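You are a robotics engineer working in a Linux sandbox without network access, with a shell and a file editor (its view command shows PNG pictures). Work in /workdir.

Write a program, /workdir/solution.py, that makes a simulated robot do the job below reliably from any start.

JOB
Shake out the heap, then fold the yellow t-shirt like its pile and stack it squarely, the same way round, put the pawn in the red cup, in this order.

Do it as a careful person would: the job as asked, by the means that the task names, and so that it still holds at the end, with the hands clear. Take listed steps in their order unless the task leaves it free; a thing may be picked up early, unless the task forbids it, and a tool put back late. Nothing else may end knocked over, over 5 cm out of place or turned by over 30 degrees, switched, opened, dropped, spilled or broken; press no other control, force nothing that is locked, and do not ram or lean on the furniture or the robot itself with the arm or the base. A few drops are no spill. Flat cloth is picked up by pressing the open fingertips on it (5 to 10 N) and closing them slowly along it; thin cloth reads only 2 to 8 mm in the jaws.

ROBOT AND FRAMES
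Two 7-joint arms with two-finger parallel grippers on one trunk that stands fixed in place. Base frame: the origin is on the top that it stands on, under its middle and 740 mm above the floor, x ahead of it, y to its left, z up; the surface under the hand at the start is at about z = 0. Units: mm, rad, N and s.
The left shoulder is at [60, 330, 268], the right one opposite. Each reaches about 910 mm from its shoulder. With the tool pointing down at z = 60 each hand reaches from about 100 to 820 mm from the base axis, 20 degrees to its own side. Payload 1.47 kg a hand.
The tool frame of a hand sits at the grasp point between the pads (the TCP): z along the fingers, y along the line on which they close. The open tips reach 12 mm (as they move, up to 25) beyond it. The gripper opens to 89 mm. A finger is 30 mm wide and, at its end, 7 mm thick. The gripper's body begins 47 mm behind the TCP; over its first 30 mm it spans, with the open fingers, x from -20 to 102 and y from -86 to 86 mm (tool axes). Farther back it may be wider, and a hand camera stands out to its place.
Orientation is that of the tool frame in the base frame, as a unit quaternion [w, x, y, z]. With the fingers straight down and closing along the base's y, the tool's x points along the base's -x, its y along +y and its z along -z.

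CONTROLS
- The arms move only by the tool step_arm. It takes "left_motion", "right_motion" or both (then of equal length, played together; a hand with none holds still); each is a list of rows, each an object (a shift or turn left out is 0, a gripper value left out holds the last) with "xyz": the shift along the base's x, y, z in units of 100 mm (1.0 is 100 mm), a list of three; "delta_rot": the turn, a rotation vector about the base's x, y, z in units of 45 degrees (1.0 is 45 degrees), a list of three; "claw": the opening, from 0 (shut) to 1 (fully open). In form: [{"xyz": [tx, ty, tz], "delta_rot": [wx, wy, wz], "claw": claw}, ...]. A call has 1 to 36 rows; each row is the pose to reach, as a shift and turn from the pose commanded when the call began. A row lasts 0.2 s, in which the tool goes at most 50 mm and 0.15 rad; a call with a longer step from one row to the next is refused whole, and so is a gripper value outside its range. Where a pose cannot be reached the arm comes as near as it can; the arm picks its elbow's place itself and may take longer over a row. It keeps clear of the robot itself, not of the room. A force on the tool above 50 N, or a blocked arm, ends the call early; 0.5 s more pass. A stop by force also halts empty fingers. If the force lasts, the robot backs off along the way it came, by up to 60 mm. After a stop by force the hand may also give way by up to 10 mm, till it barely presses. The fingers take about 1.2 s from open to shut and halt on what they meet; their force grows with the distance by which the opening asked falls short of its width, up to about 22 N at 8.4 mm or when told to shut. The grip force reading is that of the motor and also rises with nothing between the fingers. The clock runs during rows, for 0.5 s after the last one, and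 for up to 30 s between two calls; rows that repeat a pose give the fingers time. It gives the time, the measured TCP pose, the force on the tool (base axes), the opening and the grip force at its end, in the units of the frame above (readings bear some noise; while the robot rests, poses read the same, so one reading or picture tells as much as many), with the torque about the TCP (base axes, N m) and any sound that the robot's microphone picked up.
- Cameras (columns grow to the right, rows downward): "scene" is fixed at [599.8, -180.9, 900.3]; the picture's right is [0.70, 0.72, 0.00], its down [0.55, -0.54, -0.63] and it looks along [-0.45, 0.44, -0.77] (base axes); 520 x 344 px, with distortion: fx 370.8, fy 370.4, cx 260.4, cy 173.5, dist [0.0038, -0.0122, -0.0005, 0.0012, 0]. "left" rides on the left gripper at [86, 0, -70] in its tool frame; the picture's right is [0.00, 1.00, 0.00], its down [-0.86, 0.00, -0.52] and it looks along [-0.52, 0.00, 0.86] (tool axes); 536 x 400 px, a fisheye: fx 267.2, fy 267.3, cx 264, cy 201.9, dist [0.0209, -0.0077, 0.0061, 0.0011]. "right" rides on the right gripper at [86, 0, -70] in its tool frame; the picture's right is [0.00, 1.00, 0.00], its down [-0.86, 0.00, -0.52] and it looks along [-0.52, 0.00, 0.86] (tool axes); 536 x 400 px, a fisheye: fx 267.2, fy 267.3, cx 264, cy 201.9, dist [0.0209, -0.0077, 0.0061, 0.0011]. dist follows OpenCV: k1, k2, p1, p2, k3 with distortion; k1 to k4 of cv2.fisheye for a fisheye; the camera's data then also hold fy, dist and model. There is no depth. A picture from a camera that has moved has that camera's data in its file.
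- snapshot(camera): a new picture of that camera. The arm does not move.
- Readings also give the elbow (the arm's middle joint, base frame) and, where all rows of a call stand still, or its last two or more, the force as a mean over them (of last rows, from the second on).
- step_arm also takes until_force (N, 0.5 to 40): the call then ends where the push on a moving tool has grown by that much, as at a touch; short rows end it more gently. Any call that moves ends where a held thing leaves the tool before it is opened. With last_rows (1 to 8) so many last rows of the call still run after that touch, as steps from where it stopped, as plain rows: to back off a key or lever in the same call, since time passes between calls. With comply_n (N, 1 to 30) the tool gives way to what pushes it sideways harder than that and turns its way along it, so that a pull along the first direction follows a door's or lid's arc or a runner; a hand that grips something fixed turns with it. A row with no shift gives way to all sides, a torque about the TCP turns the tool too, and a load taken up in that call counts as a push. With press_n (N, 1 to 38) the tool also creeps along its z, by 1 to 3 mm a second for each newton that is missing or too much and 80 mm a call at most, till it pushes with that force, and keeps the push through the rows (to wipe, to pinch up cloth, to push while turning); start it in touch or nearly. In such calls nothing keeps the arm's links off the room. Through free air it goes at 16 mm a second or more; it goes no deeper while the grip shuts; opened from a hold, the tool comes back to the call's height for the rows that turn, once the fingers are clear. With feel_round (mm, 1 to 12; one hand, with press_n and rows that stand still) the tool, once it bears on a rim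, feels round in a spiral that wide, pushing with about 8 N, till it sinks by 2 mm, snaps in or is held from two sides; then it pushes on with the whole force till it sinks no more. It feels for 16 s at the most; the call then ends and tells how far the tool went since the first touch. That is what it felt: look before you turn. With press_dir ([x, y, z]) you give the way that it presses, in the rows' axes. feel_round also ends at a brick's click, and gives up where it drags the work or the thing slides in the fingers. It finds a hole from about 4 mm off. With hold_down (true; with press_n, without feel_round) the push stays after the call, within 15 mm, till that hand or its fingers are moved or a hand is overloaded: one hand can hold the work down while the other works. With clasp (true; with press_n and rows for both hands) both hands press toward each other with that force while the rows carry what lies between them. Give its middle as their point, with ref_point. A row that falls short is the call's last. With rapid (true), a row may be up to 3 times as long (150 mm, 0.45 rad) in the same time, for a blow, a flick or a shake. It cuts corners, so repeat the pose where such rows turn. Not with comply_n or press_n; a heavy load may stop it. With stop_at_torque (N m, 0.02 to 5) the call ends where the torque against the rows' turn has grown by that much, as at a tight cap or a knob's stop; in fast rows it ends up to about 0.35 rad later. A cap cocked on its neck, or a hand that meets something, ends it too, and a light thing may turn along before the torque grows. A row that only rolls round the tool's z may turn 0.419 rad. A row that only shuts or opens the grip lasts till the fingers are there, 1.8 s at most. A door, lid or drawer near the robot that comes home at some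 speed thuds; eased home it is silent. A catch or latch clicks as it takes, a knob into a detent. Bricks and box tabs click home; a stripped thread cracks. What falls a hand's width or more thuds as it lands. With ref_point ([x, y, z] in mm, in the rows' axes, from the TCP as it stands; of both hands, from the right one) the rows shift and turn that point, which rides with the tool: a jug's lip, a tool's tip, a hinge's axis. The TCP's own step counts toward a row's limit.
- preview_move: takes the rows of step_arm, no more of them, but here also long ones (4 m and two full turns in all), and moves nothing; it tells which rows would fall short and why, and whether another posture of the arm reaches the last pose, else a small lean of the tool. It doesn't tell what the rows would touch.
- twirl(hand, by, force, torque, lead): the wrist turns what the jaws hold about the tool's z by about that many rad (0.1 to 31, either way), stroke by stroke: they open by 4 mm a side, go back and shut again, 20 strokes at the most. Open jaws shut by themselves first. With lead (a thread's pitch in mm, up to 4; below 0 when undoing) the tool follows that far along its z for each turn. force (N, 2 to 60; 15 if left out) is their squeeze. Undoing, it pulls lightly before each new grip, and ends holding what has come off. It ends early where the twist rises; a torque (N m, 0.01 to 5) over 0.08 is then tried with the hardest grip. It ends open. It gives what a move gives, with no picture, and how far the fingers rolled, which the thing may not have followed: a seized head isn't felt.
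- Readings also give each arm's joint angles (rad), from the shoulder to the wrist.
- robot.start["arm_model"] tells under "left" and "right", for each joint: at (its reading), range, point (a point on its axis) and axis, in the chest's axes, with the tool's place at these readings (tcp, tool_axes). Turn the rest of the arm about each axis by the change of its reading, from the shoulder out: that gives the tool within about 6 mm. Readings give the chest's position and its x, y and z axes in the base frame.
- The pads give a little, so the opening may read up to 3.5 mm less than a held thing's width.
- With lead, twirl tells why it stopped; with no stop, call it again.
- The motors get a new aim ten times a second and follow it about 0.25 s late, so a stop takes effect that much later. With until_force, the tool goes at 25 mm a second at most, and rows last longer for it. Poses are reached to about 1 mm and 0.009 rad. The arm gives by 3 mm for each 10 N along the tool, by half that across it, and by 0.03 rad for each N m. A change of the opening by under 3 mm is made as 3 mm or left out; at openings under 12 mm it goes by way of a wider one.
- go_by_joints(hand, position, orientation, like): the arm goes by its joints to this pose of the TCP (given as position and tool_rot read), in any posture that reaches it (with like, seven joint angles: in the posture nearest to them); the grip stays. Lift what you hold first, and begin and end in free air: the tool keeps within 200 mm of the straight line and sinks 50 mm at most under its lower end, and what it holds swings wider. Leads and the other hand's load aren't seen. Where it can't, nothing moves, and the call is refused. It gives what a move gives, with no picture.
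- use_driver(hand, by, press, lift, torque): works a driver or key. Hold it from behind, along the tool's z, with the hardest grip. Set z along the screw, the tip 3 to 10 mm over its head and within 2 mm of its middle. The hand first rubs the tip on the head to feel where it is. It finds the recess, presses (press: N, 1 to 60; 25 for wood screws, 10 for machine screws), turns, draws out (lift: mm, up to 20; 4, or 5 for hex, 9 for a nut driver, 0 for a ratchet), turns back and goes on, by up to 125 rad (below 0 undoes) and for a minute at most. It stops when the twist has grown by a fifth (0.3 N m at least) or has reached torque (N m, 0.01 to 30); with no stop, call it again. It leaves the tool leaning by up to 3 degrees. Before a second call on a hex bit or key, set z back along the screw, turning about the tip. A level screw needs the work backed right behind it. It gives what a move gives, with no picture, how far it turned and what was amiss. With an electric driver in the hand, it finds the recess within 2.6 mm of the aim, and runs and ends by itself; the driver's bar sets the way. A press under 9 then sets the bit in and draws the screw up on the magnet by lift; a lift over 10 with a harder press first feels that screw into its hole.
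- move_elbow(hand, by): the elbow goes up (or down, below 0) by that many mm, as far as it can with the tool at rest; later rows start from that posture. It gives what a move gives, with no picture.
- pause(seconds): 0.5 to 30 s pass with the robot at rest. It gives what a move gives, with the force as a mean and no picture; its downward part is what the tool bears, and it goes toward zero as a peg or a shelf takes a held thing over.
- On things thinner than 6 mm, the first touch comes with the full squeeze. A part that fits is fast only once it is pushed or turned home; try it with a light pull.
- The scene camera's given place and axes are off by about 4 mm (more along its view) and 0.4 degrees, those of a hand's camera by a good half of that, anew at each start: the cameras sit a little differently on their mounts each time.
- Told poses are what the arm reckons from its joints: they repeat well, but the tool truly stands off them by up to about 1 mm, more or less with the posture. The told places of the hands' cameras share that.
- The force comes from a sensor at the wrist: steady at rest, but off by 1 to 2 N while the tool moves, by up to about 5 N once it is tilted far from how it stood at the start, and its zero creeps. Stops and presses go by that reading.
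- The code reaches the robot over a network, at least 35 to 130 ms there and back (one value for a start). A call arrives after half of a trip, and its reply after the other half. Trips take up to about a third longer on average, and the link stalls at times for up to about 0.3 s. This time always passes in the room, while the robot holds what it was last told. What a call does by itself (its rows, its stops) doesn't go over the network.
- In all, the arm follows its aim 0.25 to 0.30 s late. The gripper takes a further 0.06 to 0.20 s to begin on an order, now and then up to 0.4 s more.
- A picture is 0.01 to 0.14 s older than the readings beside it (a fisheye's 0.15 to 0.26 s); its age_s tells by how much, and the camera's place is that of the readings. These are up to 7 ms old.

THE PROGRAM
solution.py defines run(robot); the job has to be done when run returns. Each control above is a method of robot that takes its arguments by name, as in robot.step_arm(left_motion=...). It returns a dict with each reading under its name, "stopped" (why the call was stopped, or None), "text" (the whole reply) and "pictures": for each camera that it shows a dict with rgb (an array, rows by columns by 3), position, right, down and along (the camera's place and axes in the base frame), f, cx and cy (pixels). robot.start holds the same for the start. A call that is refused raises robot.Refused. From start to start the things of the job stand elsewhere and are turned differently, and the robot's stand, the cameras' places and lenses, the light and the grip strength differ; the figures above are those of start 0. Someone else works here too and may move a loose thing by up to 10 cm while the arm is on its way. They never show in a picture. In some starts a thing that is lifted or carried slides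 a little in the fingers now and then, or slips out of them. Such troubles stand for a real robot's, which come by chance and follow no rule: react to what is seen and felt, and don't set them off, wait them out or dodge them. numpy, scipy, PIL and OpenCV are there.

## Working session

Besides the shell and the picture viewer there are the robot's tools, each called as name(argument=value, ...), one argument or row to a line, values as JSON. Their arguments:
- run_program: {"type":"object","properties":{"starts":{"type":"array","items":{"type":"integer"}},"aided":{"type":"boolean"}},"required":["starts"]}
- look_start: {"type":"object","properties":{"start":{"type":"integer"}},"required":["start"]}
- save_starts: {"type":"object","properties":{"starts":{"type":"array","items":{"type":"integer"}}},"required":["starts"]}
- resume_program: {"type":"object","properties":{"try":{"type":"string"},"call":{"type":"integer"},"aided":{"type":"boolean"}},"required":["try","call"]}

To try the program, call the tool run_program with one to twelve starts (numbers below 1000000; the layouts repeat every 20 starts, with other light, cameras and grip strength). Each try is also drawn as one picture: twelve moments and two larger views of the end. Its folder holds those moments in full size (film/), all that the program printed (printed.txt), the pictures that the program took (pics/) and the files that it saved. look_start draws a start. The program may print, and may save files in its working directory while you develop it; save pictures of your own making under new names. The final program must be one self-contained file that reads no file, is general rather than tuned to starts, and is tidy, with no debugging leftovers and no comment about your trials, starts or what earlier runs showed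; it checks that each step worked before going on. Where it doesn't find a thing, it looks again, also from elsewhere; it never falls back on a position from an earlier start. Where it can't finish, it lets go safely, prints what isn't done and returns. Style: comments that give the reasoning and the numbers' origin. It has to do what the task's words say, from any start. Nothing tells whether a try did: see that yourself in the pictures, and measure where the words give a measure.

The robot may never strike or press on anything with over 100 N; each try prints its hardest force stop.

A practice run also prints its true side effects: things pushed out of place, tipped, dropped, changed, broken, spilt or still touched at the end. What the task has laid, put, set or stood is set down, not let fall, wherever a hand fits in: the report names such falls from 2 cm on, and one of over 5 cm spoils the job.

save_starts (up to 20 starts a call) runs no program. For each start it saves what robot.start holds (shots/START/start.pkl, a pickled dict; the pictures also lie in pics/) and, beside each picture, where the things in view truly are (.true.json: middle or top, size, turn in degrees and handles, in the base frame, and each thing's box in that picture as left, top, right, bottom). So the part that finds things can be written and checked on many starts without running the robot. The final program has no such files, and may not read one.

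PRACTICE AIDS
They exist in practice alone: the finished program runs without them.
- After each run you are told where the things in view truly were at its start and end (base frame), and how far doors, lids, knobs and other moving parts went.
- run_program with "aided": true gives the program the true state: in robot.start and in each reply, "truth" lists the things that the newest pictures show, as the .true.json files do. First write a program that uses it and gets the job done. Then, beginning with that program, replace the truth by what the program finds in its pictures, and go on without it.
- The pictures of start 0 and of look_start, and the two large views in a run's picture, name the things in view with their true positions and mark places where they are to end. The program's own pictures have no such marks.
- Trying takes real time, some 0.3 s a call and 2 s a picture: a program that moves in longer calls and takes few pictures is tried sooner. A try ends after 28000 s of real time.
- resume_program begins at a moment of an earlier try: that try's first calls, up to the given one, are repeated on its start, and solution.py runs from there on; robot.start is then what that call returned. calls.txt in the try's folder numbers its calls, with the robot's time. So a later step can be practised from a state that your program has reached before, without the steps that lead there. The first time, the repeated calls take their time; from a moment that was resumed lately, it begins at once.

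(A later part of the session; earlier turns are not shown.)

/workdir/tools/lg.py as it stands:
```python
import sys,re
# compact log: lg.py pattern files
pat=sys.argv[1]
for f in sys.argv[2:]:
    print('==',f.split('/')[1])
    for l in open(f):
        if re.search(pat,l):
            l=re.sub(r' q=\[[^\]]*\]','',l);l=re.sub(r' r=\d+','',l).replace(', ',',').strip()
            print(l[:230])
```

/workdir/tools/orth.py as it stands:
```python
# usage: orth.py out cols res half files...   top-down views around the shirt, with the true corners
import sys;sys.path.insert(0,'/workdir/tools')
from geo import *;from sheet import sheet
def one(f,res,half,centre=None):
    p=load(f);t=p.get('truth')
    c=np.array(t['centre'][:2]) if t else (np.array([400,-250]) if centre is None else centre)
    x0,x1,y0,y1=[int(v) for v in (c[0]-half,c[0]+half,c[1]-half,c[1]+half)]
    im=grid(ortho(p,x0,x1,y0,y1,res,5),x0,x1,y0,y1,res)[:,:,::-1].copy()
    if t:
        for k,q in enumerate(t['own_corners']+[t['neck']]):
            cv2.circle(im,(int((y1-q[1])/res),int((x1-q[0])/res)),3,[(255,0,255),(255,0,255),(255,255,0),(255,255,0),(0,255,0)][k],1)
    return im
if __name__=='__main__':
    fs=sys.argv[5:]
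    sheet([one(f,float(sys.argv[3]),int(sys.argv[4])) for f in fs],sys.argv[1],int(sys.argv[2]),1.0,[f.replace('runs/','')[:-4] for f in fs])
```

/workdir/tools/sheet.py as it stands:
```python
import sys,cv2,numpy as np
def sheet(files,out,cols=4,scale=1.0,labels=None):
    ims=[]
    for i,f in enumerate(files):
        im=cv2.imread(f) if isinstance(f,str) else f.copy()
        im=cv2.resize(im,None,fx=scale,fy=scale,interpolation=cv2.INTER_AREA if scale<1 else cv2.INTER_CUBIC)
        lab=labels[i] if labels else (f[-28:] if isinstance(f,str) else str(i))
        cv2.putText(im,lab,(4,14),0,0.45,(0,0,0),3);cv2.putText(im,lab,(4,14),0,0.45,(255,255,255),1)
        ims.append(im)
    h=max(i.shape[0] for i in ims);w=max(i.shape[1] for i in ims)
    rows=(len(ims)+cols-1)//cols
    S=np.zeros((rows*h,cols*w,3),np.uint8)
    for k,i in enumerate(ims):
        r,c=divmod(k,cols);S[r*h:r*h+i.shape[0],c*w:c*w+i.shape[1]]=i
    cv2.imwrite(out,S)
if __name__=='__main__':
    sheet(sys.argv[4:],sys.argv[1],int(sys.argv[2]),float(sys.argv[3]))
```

```bash
cd /workdir; python3 tools/lg.py '^(spread|pick|SETB|REFU|STRAIN|ROOM|packet|left be|placed|put_d)|STOP stopped in row [0-9]+ \([a-z ]*\): (the force on the tool e|force)' runs/022_start*/log.txt | cut -c1-175
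```

```text
== 022_start0
spread [] whole [492,47] -158.59 83.8 174.78 hem area 25048.0 print 12.0
pick 0 [441,-63] [276,-28] [300,84]
spread ['tips'] whole [478,98] -74.17 14.54 55.38 hem ([520.0,-206.0],61,285,22.1) area 90160.0 print 652.0
spread ['tips','tips'] whole [499,-191] 81.3 19.88 76.58 hem ([383.0,-33.0],1,281,6.4) area 83152.0 print 12.0
spread ['tips','tips','hem'] whole [315,-48] 0.12 3.4 14.33 hem ([328.0,-48.0],-1,280,7.7) area 106712.0 print 0.0
ROOM right [671,-97,20,-88,0,12] [15,-743,-74,-381,-51,0]
SETBACK a wall is in the way
== 022_start1
spread [] whole [445,-206] -159.77 83.62 172.38 hem area 25048.0 print 12.0
pick 0 [411,-295] [228,-280] [250,-168]
spread ['tips'] whole [503,-338] 84.73 31.74 63.16 hem ([417.0,-147.0],-1,291,35.5) area 65764.0 print 0.0
spread ['tips','tips'] whole [478,-371] 78.0 33.65 83.53 hem ([514.0,-257.0],27,298,109.2) area 58604.0 print 0.0
spread ['tips','tips','tips'] whole [459,-328] 64.61 28.12 97.03 hem ([485.0,-316.0],67,259,20.0) area 63204.0 print 0.0
pick 1 [588,26] [606,-366] [588,26]
spread ['tips'] whole [471,-319] 64.52 31.73 115.67 hem ([487.0,-64.0],-38,279,25.6) area 62928.0 print 0.0
SETBACK time
== 022_start10
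spread [] whole [441,-206] -160.41 83.44 173.59 hem area 25220.0 print 20.0
pick 0 [371,-329] [246,-164] [224,-276]
spread ['tips'] whole [441,-117] -73.36 14.4 57.59 hem ([366.0,-286.0],21,280,21.5) area 89272.0 print 616.0
spread ['tips','tips'] whole [447,-411] 87.2 18.35 88.45 hem ([322.0,-262.0],0,285,12.1) area 86752.0 print 0.0
spread ['tips','tips','hem'] whole [263,-270] 3.9 4.26 17.71 hem ([276.0,-272.0],1,287,9.2) area 108948.0 print 0.0
ROOM right [620,-309,21,-87,-1,12] [14,-682,-146,-309,-71,0]
SETBACK a wall is in the way
== 022_start14
spread [] whole [201,-271] 20.34 84.52 176.31 hem area 24708.0 print 4.0
pick 0 [252,-164] [394,-310] [416,-200]
spread ['tips'] whole [448,-128] -84.27 19.99 64.54 hem ([323.0,-302.0],2,272,8.2) area 86584.0 print 0.0
spread ['tips','hem'] whole [267,-266] 0.14 3.33 18.03 hem ([277.0,-262.0],-3,275,9.4) area 107472.0 print 0.0
SETBACK stopped (left hand): the force on the tool passed its limit at 50 N (the readings are from after the stop); the commanded pose is now the measured one
SETBACK stopped (left hand): the force on the tool passed its limit at 50 N (the readings are from after the stop); the commanded pose is now the measured one
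SETBACK the pawn is not in the jaws
== 022_start18
spread [] whole [199,-268] 19.36 84.01 173.29 hem area 24920.0 print 4.0
pick 0 [252,-162] [394,-310] [416,-198]
spread ['tips'] whole [448,-17] -80.0 14.3 50.3 hem ([462.0,-327.0],56,291,25.7) area 90420.0 print 0.0
spread ['tips','tips'] whole [441,13] -83.47 17.92 76.58 hem ([312.0,-140.0],1,265,9.7) area 86608.0 print 0.0
spread ['tips','tips','hem'] whole [264,-176] -0.9 3.15 10.23 hem ([267.0,-168.0],-1,277,5.3) area 110976.0 print 604.0
spread ['tips','hem','aside'] whole [606,-214] 167.01 72.19 123.52 hem ([389.0,-201.0],66,252,24.2) area 28876.0 print 0.0
pick 1 [299,-172] [274,-152] [596,-216]
SETBACK time
== 022_start19
spread [] whole [199,-275] 21.23 85.1 175.85 hem area 24324.0 print 12.0
pick 0 [251,-166] [412,-200] [390,-310]
spread ['tips'] whole [397,-112] -64.79 18.2 46.17 hem ([597.0,-215.0],-175,286,25.7) area 92424.0 print 0.0
spread ['tips','tips'] whole [414,-93] -72.56 19.19 78.23 hem ([318.0,-260.0],7,260,12.2) area 84960.0 print 0.0
spread ['tips','tips','hem'] whole [260,-293] -1.96 3.84 13.03 hem ([268.0,-291.0],-1,274,6.2) area 108532.0 print 564.0
spread ['tips','hem','aside'] whole [268,-203] -19.34 33.86 79.22 hem ([427.0,-146.0],-101,277,11.5) area 62256.0 print 0.0
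spread ['hem','aside','hem'] whole [259,-288] 1.06 4.2 14.71 hem ([265.0,-292.0],1,276,6.3) area 106324.0 print 0.0
SETBACK stopped (left hand): the force on the tool passed its limit at 58 N (the readings are from after the stop); the commanded pose is now the measured one
SETBACK stopped (left hand): the force on the tool passed its limit at 50 N (the readings are from after the stop); the commanded pose is now the measured one
== 022_start2
spread [] whole [201,-273] 21.22 83.76 174.43 hem area 24980.0 print 16.0
pick 0 [269,-146] [394,-310] [416,-198]
spread ['tips'] whole [452,-349] 86.52 17.15 73.41 hem ([311.0,-201.0],5,282,6.9) area 95480.0 print 0.0
spread ['tips','hem'] whole [270,-177] 1.77 3.37 10.62 hem ([277.0,-177.0],0,283,7.2) area 111444.0 print 0.0
ROOM left [627,-104,19,-90,4,-12] [18,-181,-44,-411,-100,-311]
SETBACK a wall is in the way
== 022_start3
spread [] whole [491,-153] -158.98 83.85 174.2 hem area 25000.0 print 16.0
pick 0 [441,-263] [300,-116] [276,-228]
spread ['tips'] whole [544,-361] 85.2 35.14 75.8 hem ([456.0,-160.0],-3,273,36.3) area 61032.0 print 0.0
spread ['tips','tips'] whole [496,-324] 70.88 18.93 68.18 hem ([503.0,-317.0],70,267,7.3) area 77392.0 print 0.0
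spread ['tips','tips','hem'] whole [320,-183] 0.97 8.93 23.63 hem ([323.0,-183.0],2,263,6.6) area 99516.0 print 0.0
spread ['tips','hem','hem'] whole [320,-178] 0.29 7.41 19.29 hem ([327.0,-176.0],0,274,6.1) area 101808.0 print 0.0
SETBACK time
== 022_start4
spread [] whole [246,-227] 21.69 83.32 174.97 hem area 25296.0 print 16.0
pick 0 [277,-134] [440,-262] [462,-152]
spread ['tips'] whole [482,-31] -74.38 24.16 64.44 hem ([396.0,-215.0],6,280,3.7) area 75368.0 print 360.0
spread ['tips','hem'] whole [313,-168] -1.04 4.55 17.73 hem ([318.0,-170.0],0,278,6.7) area 113168.0 print 0.0
ROOM left [680,-91,25,-87,13,-11] [12,-178,-37,-418,-101,-316]
SETBACK a wall is in the way
== 022_start5
spread [] whole [437,-201] -158.99 84.8 176.26 hem area 24632.0 print 16.0
pick 0 [387,-311] [246,-164] [224,-274]
spread ['tips'] whole [416,-362] 73.68 15.68 56.67 hem ([340.0,-191.0],-20,287,20.9) area 89132.0 print 0.0
SETBACK stopped (left hand): the force on the tool passed its limit at 50 N (the readings are from after the stop); the commanded pose is now the measured one
spread [] whole [416,-362] 73.66 15.7 56.52 hem ([339.0,-192.0],-20,285,20.5) area 89124.0 print 0.0
pick 1 [331,-330] [556,-446] [588,4]
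spread ['tips'] whole [469,-386] 82.97 30.05 60.77 hem ([380.0,-182.0],-2,295,35.7) area 66316.0 print 0.0
SETBACK stopped (left hand): the force on the tool passed its limit at 62 N (the readings are from after the stop); the commanded pose is now the measured one
== 022_start6
spread [] whole [248,-28] 19.84 84.32 174.24 hem area 24872.0 print 20.0
pick 0 [300,78] [444,-68] [272,48]
spread ['tips'] whole [455,128] -68.06 14.28 48.23 hem ([647.0,12.0],-175,289,17.4) area 91128.0 print 0.0
spread ['tips','tips'] whole [483,119] -82.2 19.3 82.0 hem ([375.0,-37.0],4,278,13.1) area 83928.0 print 0.0
spread ['tips','tips','hem'] whole [309,-55] -3.59 3.66 18.77 hem ([322.0,-55.0],0,285,9.9) area 107884.0 print 636.0
spread ['tips','hem','aside'] whole [317,13] -12.44 28.6 80.44 hem ([450.0,-118.0],85,274,13.0) area 69228.0 print 0.0
SETBACK time
== 022_start9
spread [] whole [253,-224] 21.02 84.79 175.78 hem area 24508.0 print 12.0
pick 0 [303,-116] [444,-262] [466,-150]
spread ['tips'] whole [474,-316] 71.76 20.63 84.85 hem ([393.0,-132.0],-12,277,5.1) area 80712.0 print 0.0
spread ['tips','hem'] whole [314,-185] -0.92 3.07 13.07 hem ([324.0,-181.0],0,280,6.9) area 108276.0 print 596.0
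spread ['tips','hem','aside'] whole [638,-118] -169.64 36.94 102.32 hem ([486.0,-37.0],-99,278,6.0) area 59084.0 print 0.0
spread ['hem','aside','hem'] whole [295,-177] 0.3 2.97 24.04 hem ([308.0,-179.0],-1,281,10.7) area 103672.0 print 0.0
packet [574,-143] -3.37 [138,201] 0.83
SETBACK the fold is not neat
```

```bash
cd /workdir && python3 tools/sheet.py /tmp/s.png 6 0.6 $(for s in 0 1 3 5 10 18; do ls runs/022_start$s/v*_{rope,spread}.png | sort | tail -n +2 | head -6 > /tmp/l; n=$(wc -l < /tmp/l); cat /tmp/l; for i in $(seq $n 5); do tail -1 /tmp/l; done; done)
```

```text
(no output)
```

View /tmp/s.png

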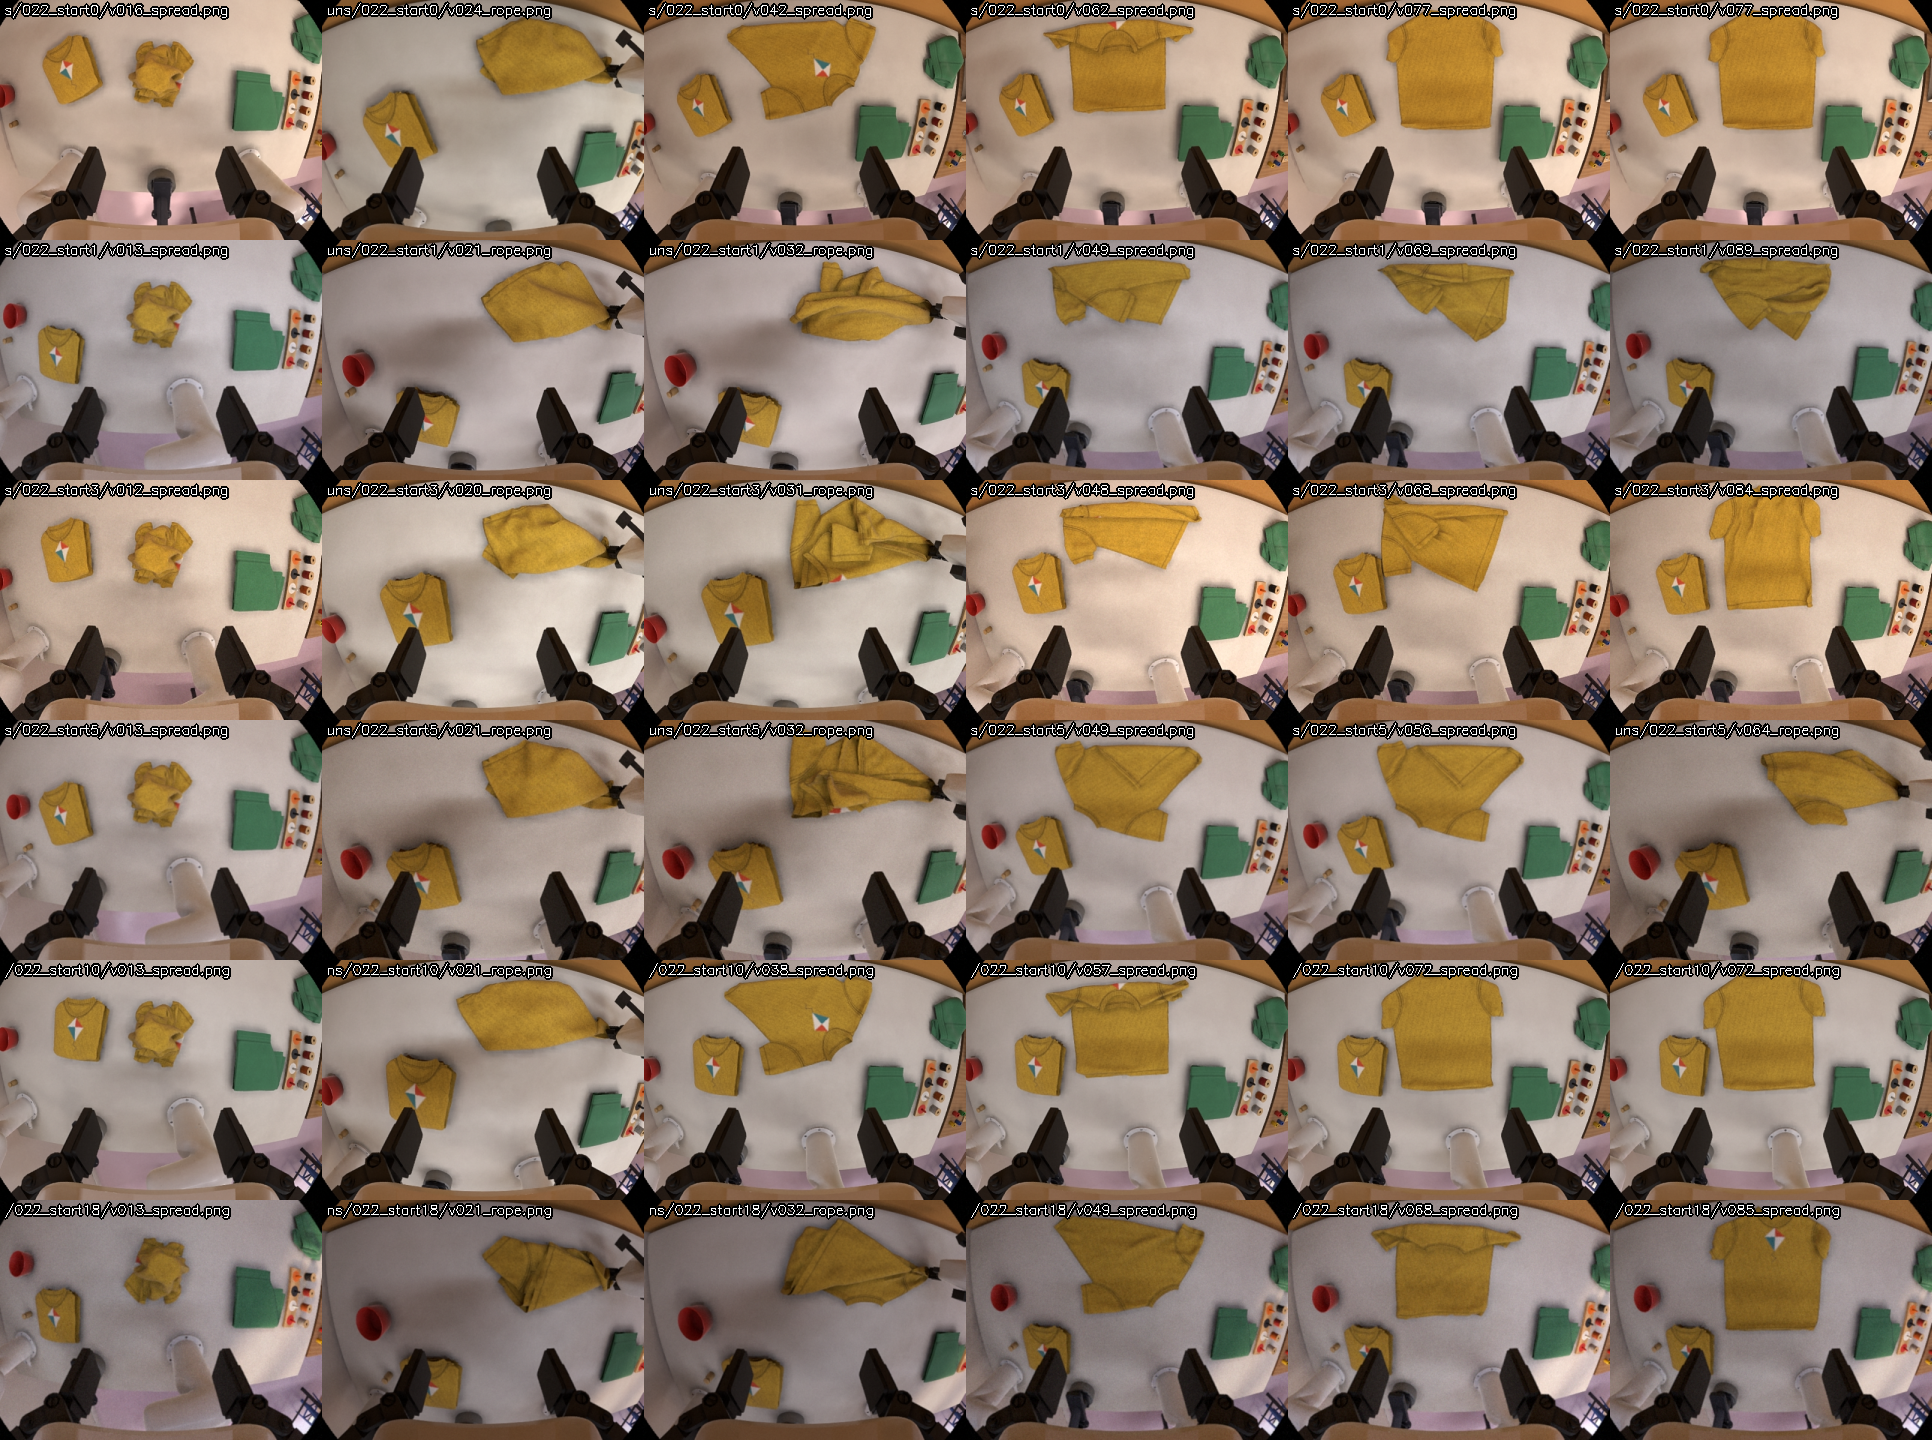

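```bash
cd /workdir && for s in 0 1 2 3 4 5 6 9 10 14 18 19; do echo -n "$s: "; grep -h "^rope\|^half" runs/022_start$s/log.txt | sed 's/\[[^]]*\]//g' | tr -d '\n'; echo; done; for s in 5 14 19; do echo == $s; grep -B4 "passed its limit" runs/022_start$s/log.txt | grep -v "^SETB" | sed 's/ r=[0-9]*//; s/, /,/g' | cut -c1-260 | head -12; done
```

```text
0: rope   371.14half 212.37half 226.08half 128.0
1: rope   359.51rope   391.19half 213.4half 202.1half 195.62rope   397.98half 216.79half 172.37
2: rope   384.6half 210.1half 128.0
3: rope   359.51rope   394.56half 215.08half 189.09half 126.73half 128.32half 126.18
4: rope   379.51half 207.55half 128.0
5: rope   358.06rope   396.97half 216.29rope   379.84half 207.72
6: rope   360.12rope   377.85half 206.72half 227.14half 127.94half 129.81
9: rope   357.89rope   410.62half 223.11half 127.49half 128.0
10: rope   414.99half 225.3half 208.4half 128.0
14: rope   394.12half 214.86half 128.79
18: rope   355.25rope   415.37half 225.48half 208.14half 129.53rope   415.64half 225.62
19: rope   364.99rope   392.42half 214.01half 223.72half 127.01half 127.43
== 5
[49] snap right spread {'own_corners': [[457,-255,13],[559,-438,10],[286,-320,4],[582,5,5]],'neck': [368,-94,3],'top_z': 24,'lies_open': 0.75}
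spread ['tips'] whole [416,-362] 73.68 15.68 56.67 hem ([340.0,-191.0],-20,287,20.9) area 89132.0 print 0.0
sleeves [588,4] [288,-322]
[50] t=101.5 swing R[430,-400,299,0,0,0] F[0,0,0] o=88.7 q=[-0.2,-0.3,-0.0,2.1,-0.0,1.4,-0.2]  
[51] t=103.2 swing L[614,106,252,-25,8,-3] F[-4,1,-2] o=88.7 q=[0.4,0.3,0.0,1.6,0.0,1.1,-0.1]  STOP stopped (left hand): the force on the tool passed its limit at 50 N (the readings are from after the stop); th
--
[81] snap right spread {'own_corners': [[396,-334,2],[560,-428,19],[402,-192,16],[392,-34,7]],'neck': [573,-37,21],'top_z': 30,'lies_open': 0.57}
spread ['tips'] whole [469,-386] 82.97 30.05 60.77 hem ([380.0,-182.0],-2,295,35.7) area 66316.0 print 0.0
sleeves [594,-18] [374,-328]
[82] t=164.6 swing R[430,-401,300,0,0,0] F[0,0,0] o=88.7 q=[-0.2,-0.3,-0.0,2.1,-0.0,1.4,-0.2]  
[83] t=166.4 swing L[619,97,270,-29,9,-4] F[-2,0,0] o=88.7 q=[0.4,0.3,0.0,1.5,-0.0,1.1,-0.1]  STOP stopped (left hand): the force on the tool passed its limit at 62 N (the readings are from after the stop); th
== 14
[93] t=183.5 pinch R[282,-325,5,-90,0,12] F[-1,-1,6] o=4.6 q=[-0.5,-0.4,0.5,3.1,0.8,0.6,0.8] L[282,-207,4,-90,0,-12] F[-1,1,5] o=2.7 q=[1.4,0.6,-0.2,2.0,0.4,0.4,-0.7]  
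[94] t=187.8 fold_up L[606,-205,14,-90,8,-12] F[0,0,1] o=2.3 q=[0.9,1.1,-0.3,0.9,0.4,0.9,-1.0] R[604,-325,17,-90,8,12] F[0,0,1] o=3.4 q=[-0.6,0.5,0.5,2.1,-0.1,0.5,1.5]  
[95] t=190.2 release L[617,-205,78,-90,8,-12] F[0,0,0] o=29.6 q=[0.9,1.1,-0.3,0.8,0.4,1.0,-1.0] R[617,-325,82,-90,8,12] F[0,0,0] o=29.6 q=[-0.6,0.4,0.6,2.0,0.0,0.7,1.5]  
[96] t=191.7 rise L[617,-205,121,-90,8,-12] F[0,0,0] o=88.9 q=[0.9,1.1,-0.3,0.7,0.4,1.1,-0.9] R[617,-325,120,-90,8,12] F[0,-1,0] o=88.9 q=[-0.6,0.3,0.6,2.0,0.0,0.8,1.5]  
[97] t=193.0 swing L[632,-166,173,-81,11,-12] F[-3,0,-2] o=88.2 q=[0.8,0.9,-0.3,0.9,0.3,1.1,-0.8]  STOP stopped (left hand): the force on the tool passed its limit at 50 N (the readings are from after the stop); th
[98] t=195.0 put_down L[630,-166,173,-81,9,-13] F[0,0,0] o=40.3 q=[0.8,0.9,-0.3,0.9,0.3,1.1,-0.8] R[616,-325,119,-90,8,12] F[0,0,0] o=39.9 q=[-0.6,0.3,0.6,2.0,0.0,0.8,1.5]  
[99] t=196.4 rise L[629,-167,171,-81,9,-13] F[-3,0,-2] o=88.5 q=[0.8,0.9,-0.3,0.9,0.3,1.1,-0.8] R[616,-325,120,-90,8,12] F[0,0,0] o=88.9 q=[-0.6,0.3,0.6,2.0,0.0,0.8,1.5]  
[100] t=199.3 swing R[431,-400,301,0,0,0] F[0,0,0] o=88.9 q=[-0.2,-0.3,0.0,2.1,0.0,1.4,-0.2]  
[101] t=200.7 swing L[631,-111,231,-76,10,-14] F[-6,1,0] o=88.9 q=[0.8,0.7,-0.3,1.1,0.3,1.1,-0.8]  STOP stopped (left hand): the force on the tool passed its limit at 50 N (the readings are from after the stop); th
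== 19
[147] t=300.4 pinch R[284,-351,6,-90,0,12] F[0,0,6] o=4.4 q=[-0.8,-0.4,0.7,3.0,0.8,0.6,0.7] L[280,-229,4,-90,0,-12] F[0,0,4] o=3.2 q=[1.2,0.6,-0.0,1.9,0.2,0.5,-0.6]  
[148] t=304.6 fold_up L[591,-228,17,-90,8,-12] F[0,0,1] o=3.2 q=[0.8,1.1,-0.1,0.9,0.2,0.9,-0.8] R[590,-350,17,-90,8,12] F[0,0,1] o=4.0 q=[-0.7,0.5,0.6,2.1,-0.2,0.5,1.5]  
[149] t=306.4 release L[602,-228,81,-90,8,-12] F[0,0,0] o=30.4 q=[0.8,1.1,-0.1,0.7,0.1,1.1,-0.8] R[602,-350,82,-90,8,12] F[0,0,0] o=30.0 q=[-0.8,0.4,0.7,2.1,-0.1,0.7,1.5]  
[150] t=307.9 rise L[603,-228,120,-90,8,-12] F[0,1,0] o=88.8 q=[0.8,1.1,-0.1,0.6,0.1,1.2,-0.8] R[601,-350,120,-90,8,12] F[0,0,0] o=88.8 q=[-0.8,0.3,0.8,2.0,-0.0,0.8,1.5]  
[151] t=309.4 swing L[637,-156,215,-75,12,-13] F[-1,1,0] o=81.2 q=[0.7,0.8,-0.1,0.9,0.1,1.1,-0.7]  STOP stopped (left hand): the force on the tool passed its limit at 58 N (the readings are from after the stop); th
[152] t=311.4 put_down L[635,-157,211,-75,11,-13] F[0,0,0] o=39.6 q=[0.7,0.8,-0.1,0.9,0.1,1.1,-0.7] R[601,-351,120,-90,8,12] F[0,0,0] o=40.0 q=[-0.8,0.3,0.8,2.0,-0.0,0.7,1.5]  
[153] t=313.0 rise L[633,-158,209,-75,11,-13] F[-4,0,-1] o=88.0 q=[0.7,0.8,-0.1,0.9,0.1,1.1,-0.7] R[601,-351,120,-90,8,12] F[0,0,0] o=88.8 q=[-0.8,0.3,0.8,2.0,-0.0,0.7,1.5]  
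[154] t=315.7 swing R[431,-400,300,0,0,0] F[0,0,0] o=88.8 q=[-0.2,-0.3,-0.0,2.1,0.0,1.4,-0.2]  
[155] t=317.1 swing L[637,-94,266,-71,12,-13] F[-1,0,0] o=88.4 q=[0.7,0.6,-0.1,1.1,0.2,1.1,-0.7]  STOP stopped (left hand): the force on the tool passed its limit at 50 N (the readings are from after the stop); th
```

```bash
cd /workdir && python3 tools/lg.py '^(fold_in|strip|tighten|packet)' runs/022_start{0,2,4,9,10,14,19}/log.txt | cut -c1-230;  python3 tools/orth.py /tmp/s.png 6 1.6 250 $(for s in 0 2 4 9 10 14; do ls runs/022_start$s/v*_{side,strip,packet}.png 2>/dev/null | sort | head -6 > /tmp/l; n=$(wc -l < /tmp/l); cat /tmp/l; for i in $(seq $n 5); do tail -1 /tmp/l; done; done)
```

```text
== 022_start0
fold_in 1 60 edge 143.78
fold_in 1 255 edge 155.38
fold_in -1 60 edge 144.23
fold_in -1 255 edge 150.66
strip [164,375] half 85.57 [80,76,76,76,76,74,74,72,70,67,67,63,61,59,55,49] [82,80,80,78,76,74,70,66,60,57,51,47,43,39,37,35] neck [8,360]
== 022_start2
fold_in 1 60 edge 146.83
fold_in 1 255 edge 170.64
fold_in -1 60 edge 139.53
fold_in -1 255 edge 170.95
strip [157,380] half 85.28 [76,77,78,80,82,83,83,82,79,77,74,71,67,64,60,55] [70,69,69,68,67,68,72,73,71,70,68,65,59,56,53,51] neck [0,364]
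== 022_start4
fold_in 1 60 edge 145.03
fold_in -1 60 edge 145.28
fold_in 1 255 edge 190.33
fold_in -1 255 edge 159.65
strip [165,396] half 85.26 [74,77,79,82,84,86,87,89,89,88,88,86,84,81,77,74] [82,82,81,79,78,78,76,71,69,65,58,54,52,49,47,47] neck [-4,373]
== 022_start9
fold_in 1 60 edge 142.26
fold_in 1 265 edge 185.27
fold_in -1 60 edge 139.68
fold_in -1 265 edge 126.73
strip [134,398] half 85.73 [78,80,82,84,86,88,88,88,88,88,87,83,81,79,77,71] [50,50,48,48,46,44,42,40,34,32,29,25,25,23,23,21] neck [1,371]
packet [574,-143] -3.37 [138,201] 0.83
== 022_start10
fold_in 1 60 edge 142.01
fold_in 1 255 edge 157.01
fold_in -1 60 edge 143.24
fold_in -1 255 edge 170.41
strip [167,382] half 85.11 [85,80,80,79,77,76,75,73,70,69,65,64,61,57,54,48] [80,80,81,81,81,78,75,74,71,68,63,60,56,55,51,48] neck [2,358]
== 022_start14
fold_in 1 60 edge 142.24
fold_in 1 255 edge 165.71
fold_in -1 60 edge 143.81
fold_in -1 255 edge 186.24
strip [164,380] half 85.93 [74,76,78,80,82,82,80,78,76,74,72,68,64,62,58,54] [78,78,80,80,80,80,80,80,80,78,78,78,74,70,64,60] neck [5,366]
== 022_start19
fold_in 1 60 edge 138.96
fold_in 1 255 edge 163.26
fold_in -1 60 edge 145.11
fold_in -1 255 edge 168.42
strip [162,368] half 85.47 [76,77,77,75,72,72,73,73,71,68,66,66,63,61,57,52] [83,83,81,81,82,85,85,85,83,80,76,70,65,61,57,54] neck [9,368]
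```

View /tmp/s.png

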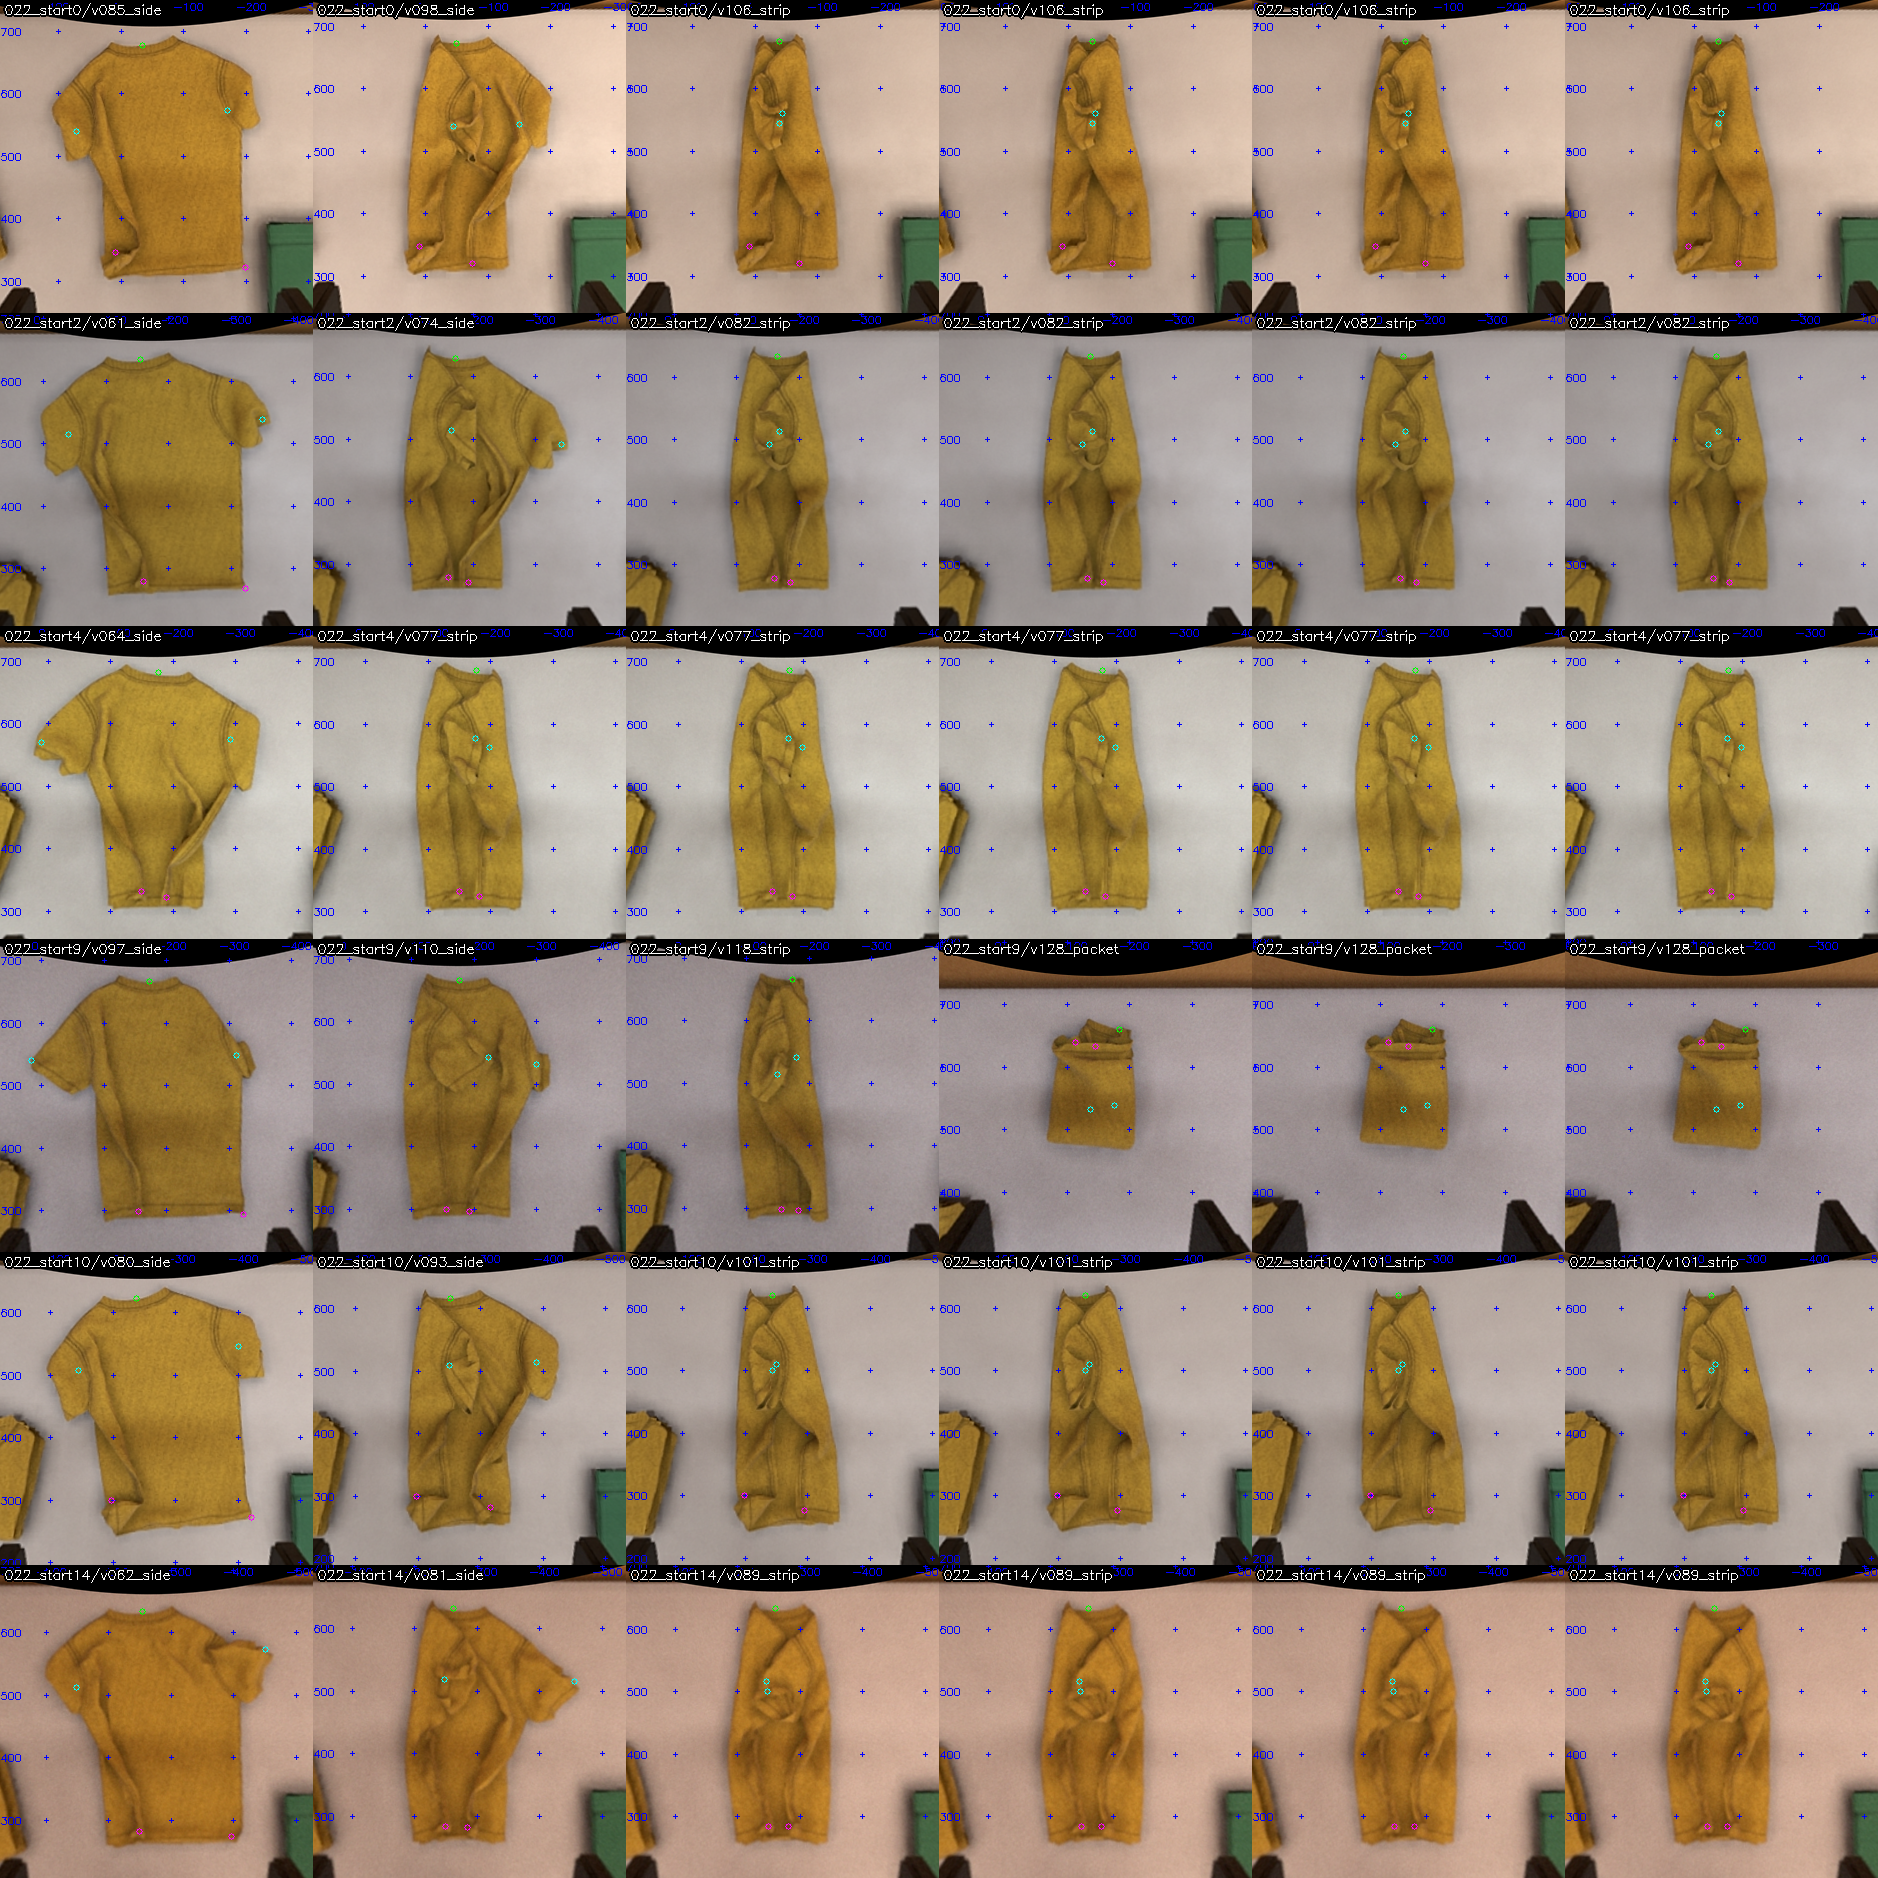

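```bash
cd /workdir && python3 tools/orth.py /tmp/s.png 5 1.8 330 $(ls runs/022_start18/v*_spread.png | sed -n '4,5p') $(ls runs/022_start6/v*_spread.png | sed -n '5p') $(ls runs/022_start9/v*_spread.png | sed -n '4,5p') $(ls runs/022_start19/v*_spread.png | sed -n '5,6p') $(ls runs/022_start3/v*_spread.png | sed -n '3,5p'); python3 tools/lg.py 'lay_aside|pinch|take_hem' runs/022_start18/log.txt | tail -12 | cut -c1-200
```

```text
[53] t=105.7 pinch L[340,-86,3,-87,0,-1] F[-2,0,7] o=3.2
[55] t=109.1 pinch R[576,-404,4,30,0,0] F[0,0,0] o=29.5
[56] t=111.2 pinch R[571,-392,3,30,0,0] F[1,-1,5] o=3.6
[72] t=141.7 pinch L[317,-19,4,-89,0,0] F[0,0,0] o=29.5 R[322,-260,5,-89,0,0] F[1,-1,0] o=29.5
[73] t=144.3 pinch L[334,-21,2,-89,0,0] F[1,-1,6] o=4.0 R[340,-259,3,-89,1,0] F[-1,-1,9] o=4.0
[89] t=180.0 pinch L[275,-42,4,-91,0,0] F[0,0,0] o=29.5 R[272,-294,8,-91,-1,-20] F[0,0,0] o=29.9
[90] t=182.6 pinch L[291,-44,2,-91,0,0] F[-1,0,7] o=3.2 R[288,-295,7,-91,0,-20] F[-1,0,8] o=3.6
[91] t=188.3 lay_aside L[310,-146,328,-14,11,-2] F[0,0,0] o=3.2 R[554,-203,327,-10,-4,1] F[0,0,0] o=3.2   NOTE left hand out of reach,approached as far as the arm can: row 22 (row 22: the arm would me
[98] t=202.4 pinch R[280,-151,4,101,0,0] F[0,0,0] o=29.5
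[99] t=204.5 pinch R[296,-146,3,101,0,0] F[-1,-1,8] o=2.5
[106] t=221.2 pinch L[516,3,4,13,0,0] F[0,0,0] o=29.9
[107] t=223.3 pinch L[521,-12,3,13,0,0] F[-1,1,8] o=2.9
```

View /tmp/s.png

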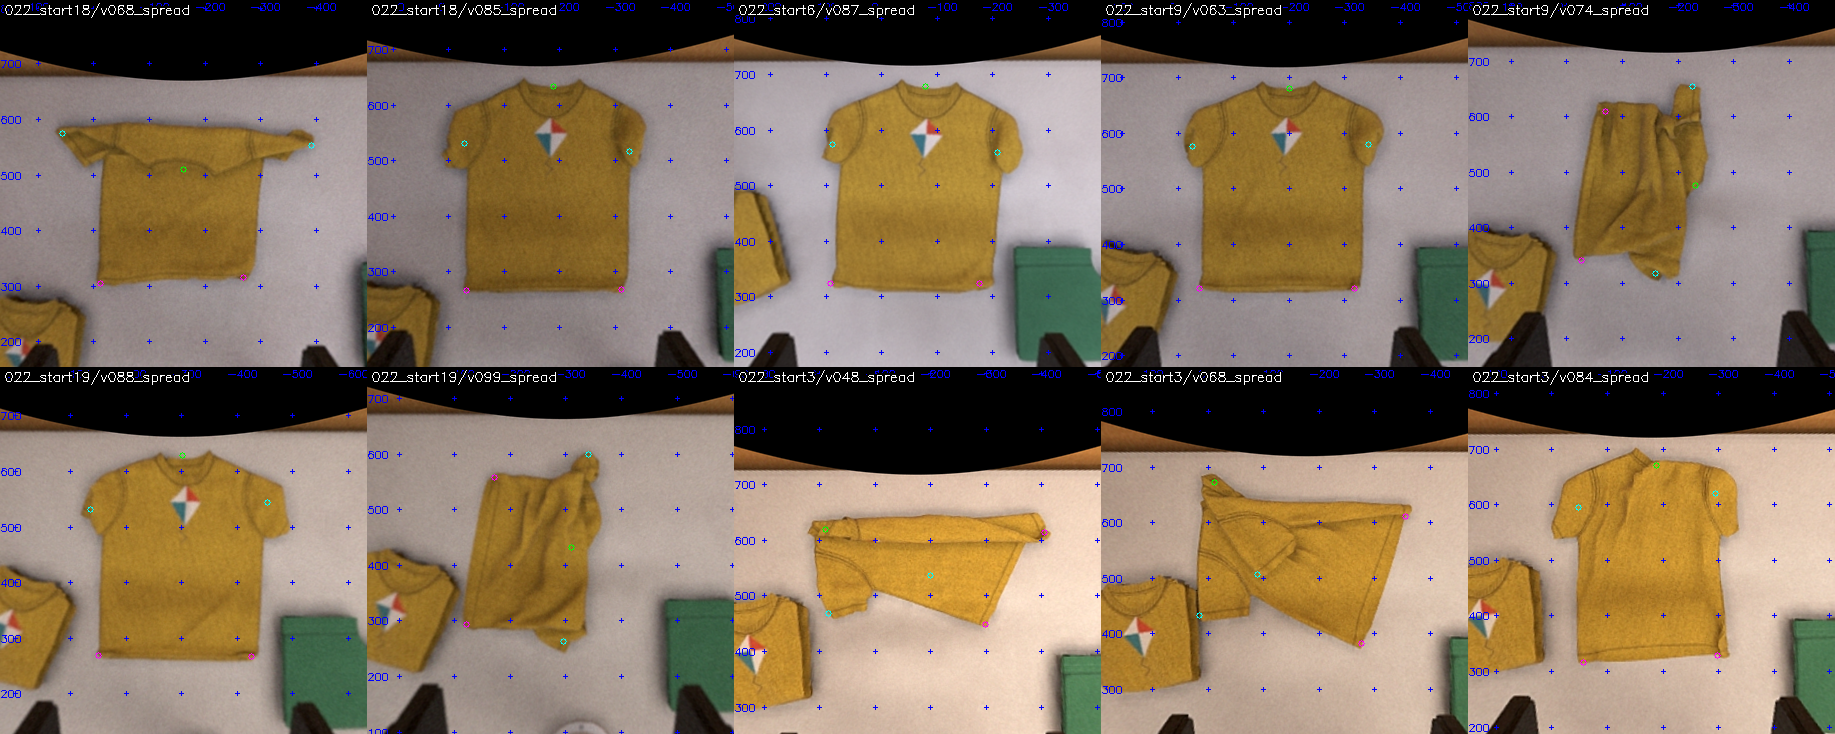

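```bash
cd /workdir && grep -h "NOTE" runs/022_start*/log.txt | grep -v "hardest" | sed 's/ r=[0-9]*//; s/, /,/g; s/out of reach,approached as far as the arm can//' | cut -c1-330; grep -A2 "lay_aside" runs/022_start{18,9,19,6}/log.txt | sed 's/ r=[0-9]*//; s/, /,/g' | cut -c1-260
```

```text
[91] t=188.3 lay_aside L[310,-146,328,-14,11,-2] F[0,0,0] o=3.2 q=[1.0,0.1,0.2,1.6,-0.2,1.3,1.0] R[554,-203,327,-10,-4,1] F[0,0,0] o=3.2 q=[0.6,0.2,-0.4,1.5,0.1,1.6,0.4]   NOTE left hand : row 22 (row 22: the arm would meet the other arm; short by 12.0 mm and 0.087 rad)
runs/022_start18/log.txt:[91] t=188.3 lay_aside L[310,-146,328,-14,11,-2] F[0,0,0] o=3.2 q=[1.0,0.1,0.2,1.6,-0.2,1.3,1.0] R[554,-203,327,-10,-4,1] F[0,0,0] o=3.2 q=[0.6,0.2,-0.4,1.5,0.1,1.6,0.4]   NOTE left hand out of reach,approached as far as the arm can: r
runs/022_start18/log.txt-[92] t=190.7 release L[311,-135,388,-14,11,-2] F[0,0,0] o=30.2 q=[1.0,0.1,0.2,1.4,-0.2,1.5,0.9] R[555,-191,387,-10,-4,1] F[0,0,0] o=30.2 q=[0.6,0.3,-0.4,1.2,0.1,1.8,0.4]  
runs/022_start18/log.txt-[93] t=192.5 rise L[311,-135,388,-14,11,-2] F[0,0,0] o=88.9 q=[1.0,0.1,0.2,1.4,-0.2,1.5,0.9] R[555,-191,387,-10,-4,1] F[1,0,0] o=88.9 q=[0.6,0.3,-0.4,1.2,0.1,1.8,0.4]  
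--
runs/022_start9/log.txt:[69] t=147.7 lay_aside L[352,-26,8,-10,12,-1] F[0,-1,0] o=3.7 q=[0.9,0.3,-0.0,2.4,-0.4,0.4,1.1] R[600,-73,8,-10,-4,1] F[0,0,0] o=3.7 q=[0.0,0.8,0.5,1.6,-0.4,0.9,0.8]  
runs/022_start9/log.txt-[70] t=150.6 release L[354,-15,68,-10,12,-1] F[-1,0,-1] o=29.4 q=[0.9,0.1,0.0,2.4,-0.3,0.5,1.0] R[603,-61,68,-10,-4,1] F[0,0,0] o=29.4 q=[-0.0,0.7,0.6,1.5,-0.4,1.1,0.8]  
runs/022_start9/log.txt-[71] t=152.2 rise L[354,-15,120,-10,12,-1] F[-1,0,-1] o=88.3 q=[0.9,-0.0,0.0,2.4,-0.2,0.7,0.9] R[603,-60,120,-10,-4,1] F[0,0,0] o=88.7 q=[-0.0,0.7,0.6,1.5,-0.3,1.2,0.8]  
--
runs/022_start19/log.txt:[94] t=187.4 lay_aside L[299,-143,7,-10,11,-2] F[0,0,0] o=3.6 q=[1.1,0.4,0.0,2.1,-0.4,0.5,1.3] R[546,-187,9,-10,-4,1] F[0,0,0] o=3.6 q=[-0.5,0.7,0.9,2.0,-0.6,0.9,0.9]  
runs/022_start19/log.txt-[95] t=190.9 release L[301,-131,66,-10,11,-2] F[0,0,0] o=29.6 q=[1.1,0.3,0.0,2.1,-0.3,0.6,1.2] R[548,-175,69,-10,-4,1] F[0,0,0] o=29.6 q=[-0.6,0.6,1.0,1.9,-0.5,1.0,0.8]  
runs/022_start19/log.txt-[96] t=192.4 rise L[300,-130,120,-10,11,-1] F[0,0,0] o=88.8 q=[1.1,0.2,0.1,2.1,-0.3,0.8,1.2] R[548,-174,119,-10,-4,1] F[0,0,0] o=88.8 q=[-0.6,0.5,1.0,1.9,-0.4,1.1,0.8]  
--
runs/022_start6/log.txt:[93] t=196.4 lay_aside L[350,98,7,-10,12,-2] F[1,0,0] o=5.0 q=[0.5,0.0,0.1,2.7,-0.5,0.2,1.0] R[601,52,9,-10,-4,1] F[0,0,0] o=4.0 q=[0.2,1.0,0.6,1.2,-0.5,1.1,1.0]  
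runs/022_start6/log.txt-[94] t=198.4 release L[352,110,68,-10,12,-2] F[0,0,0] o=29.7 q=[0.6,-0.2,0.0,2.8,-0.2,0.4,0.7] R[603,63,69,-10,-4,1] F[0,0,0] o=30.0 q=[0.2,1.0,0.7,1.1,-0.5,1.3,1.0]  
runs/022_start6/log.txt-[95] t=200.0 rise L[353,110,121,-10,12,-2] F[1,0,0] o=88.8 q=[0.7,-0.4,0.0,2.7,-0.2,0.6,0.7] R[603,64,121,-10,-4,1] F[0,0,0] o=88.8 q=[0.3,1.0,0.7,1.0,-0.5,1.4,1.0]  
```

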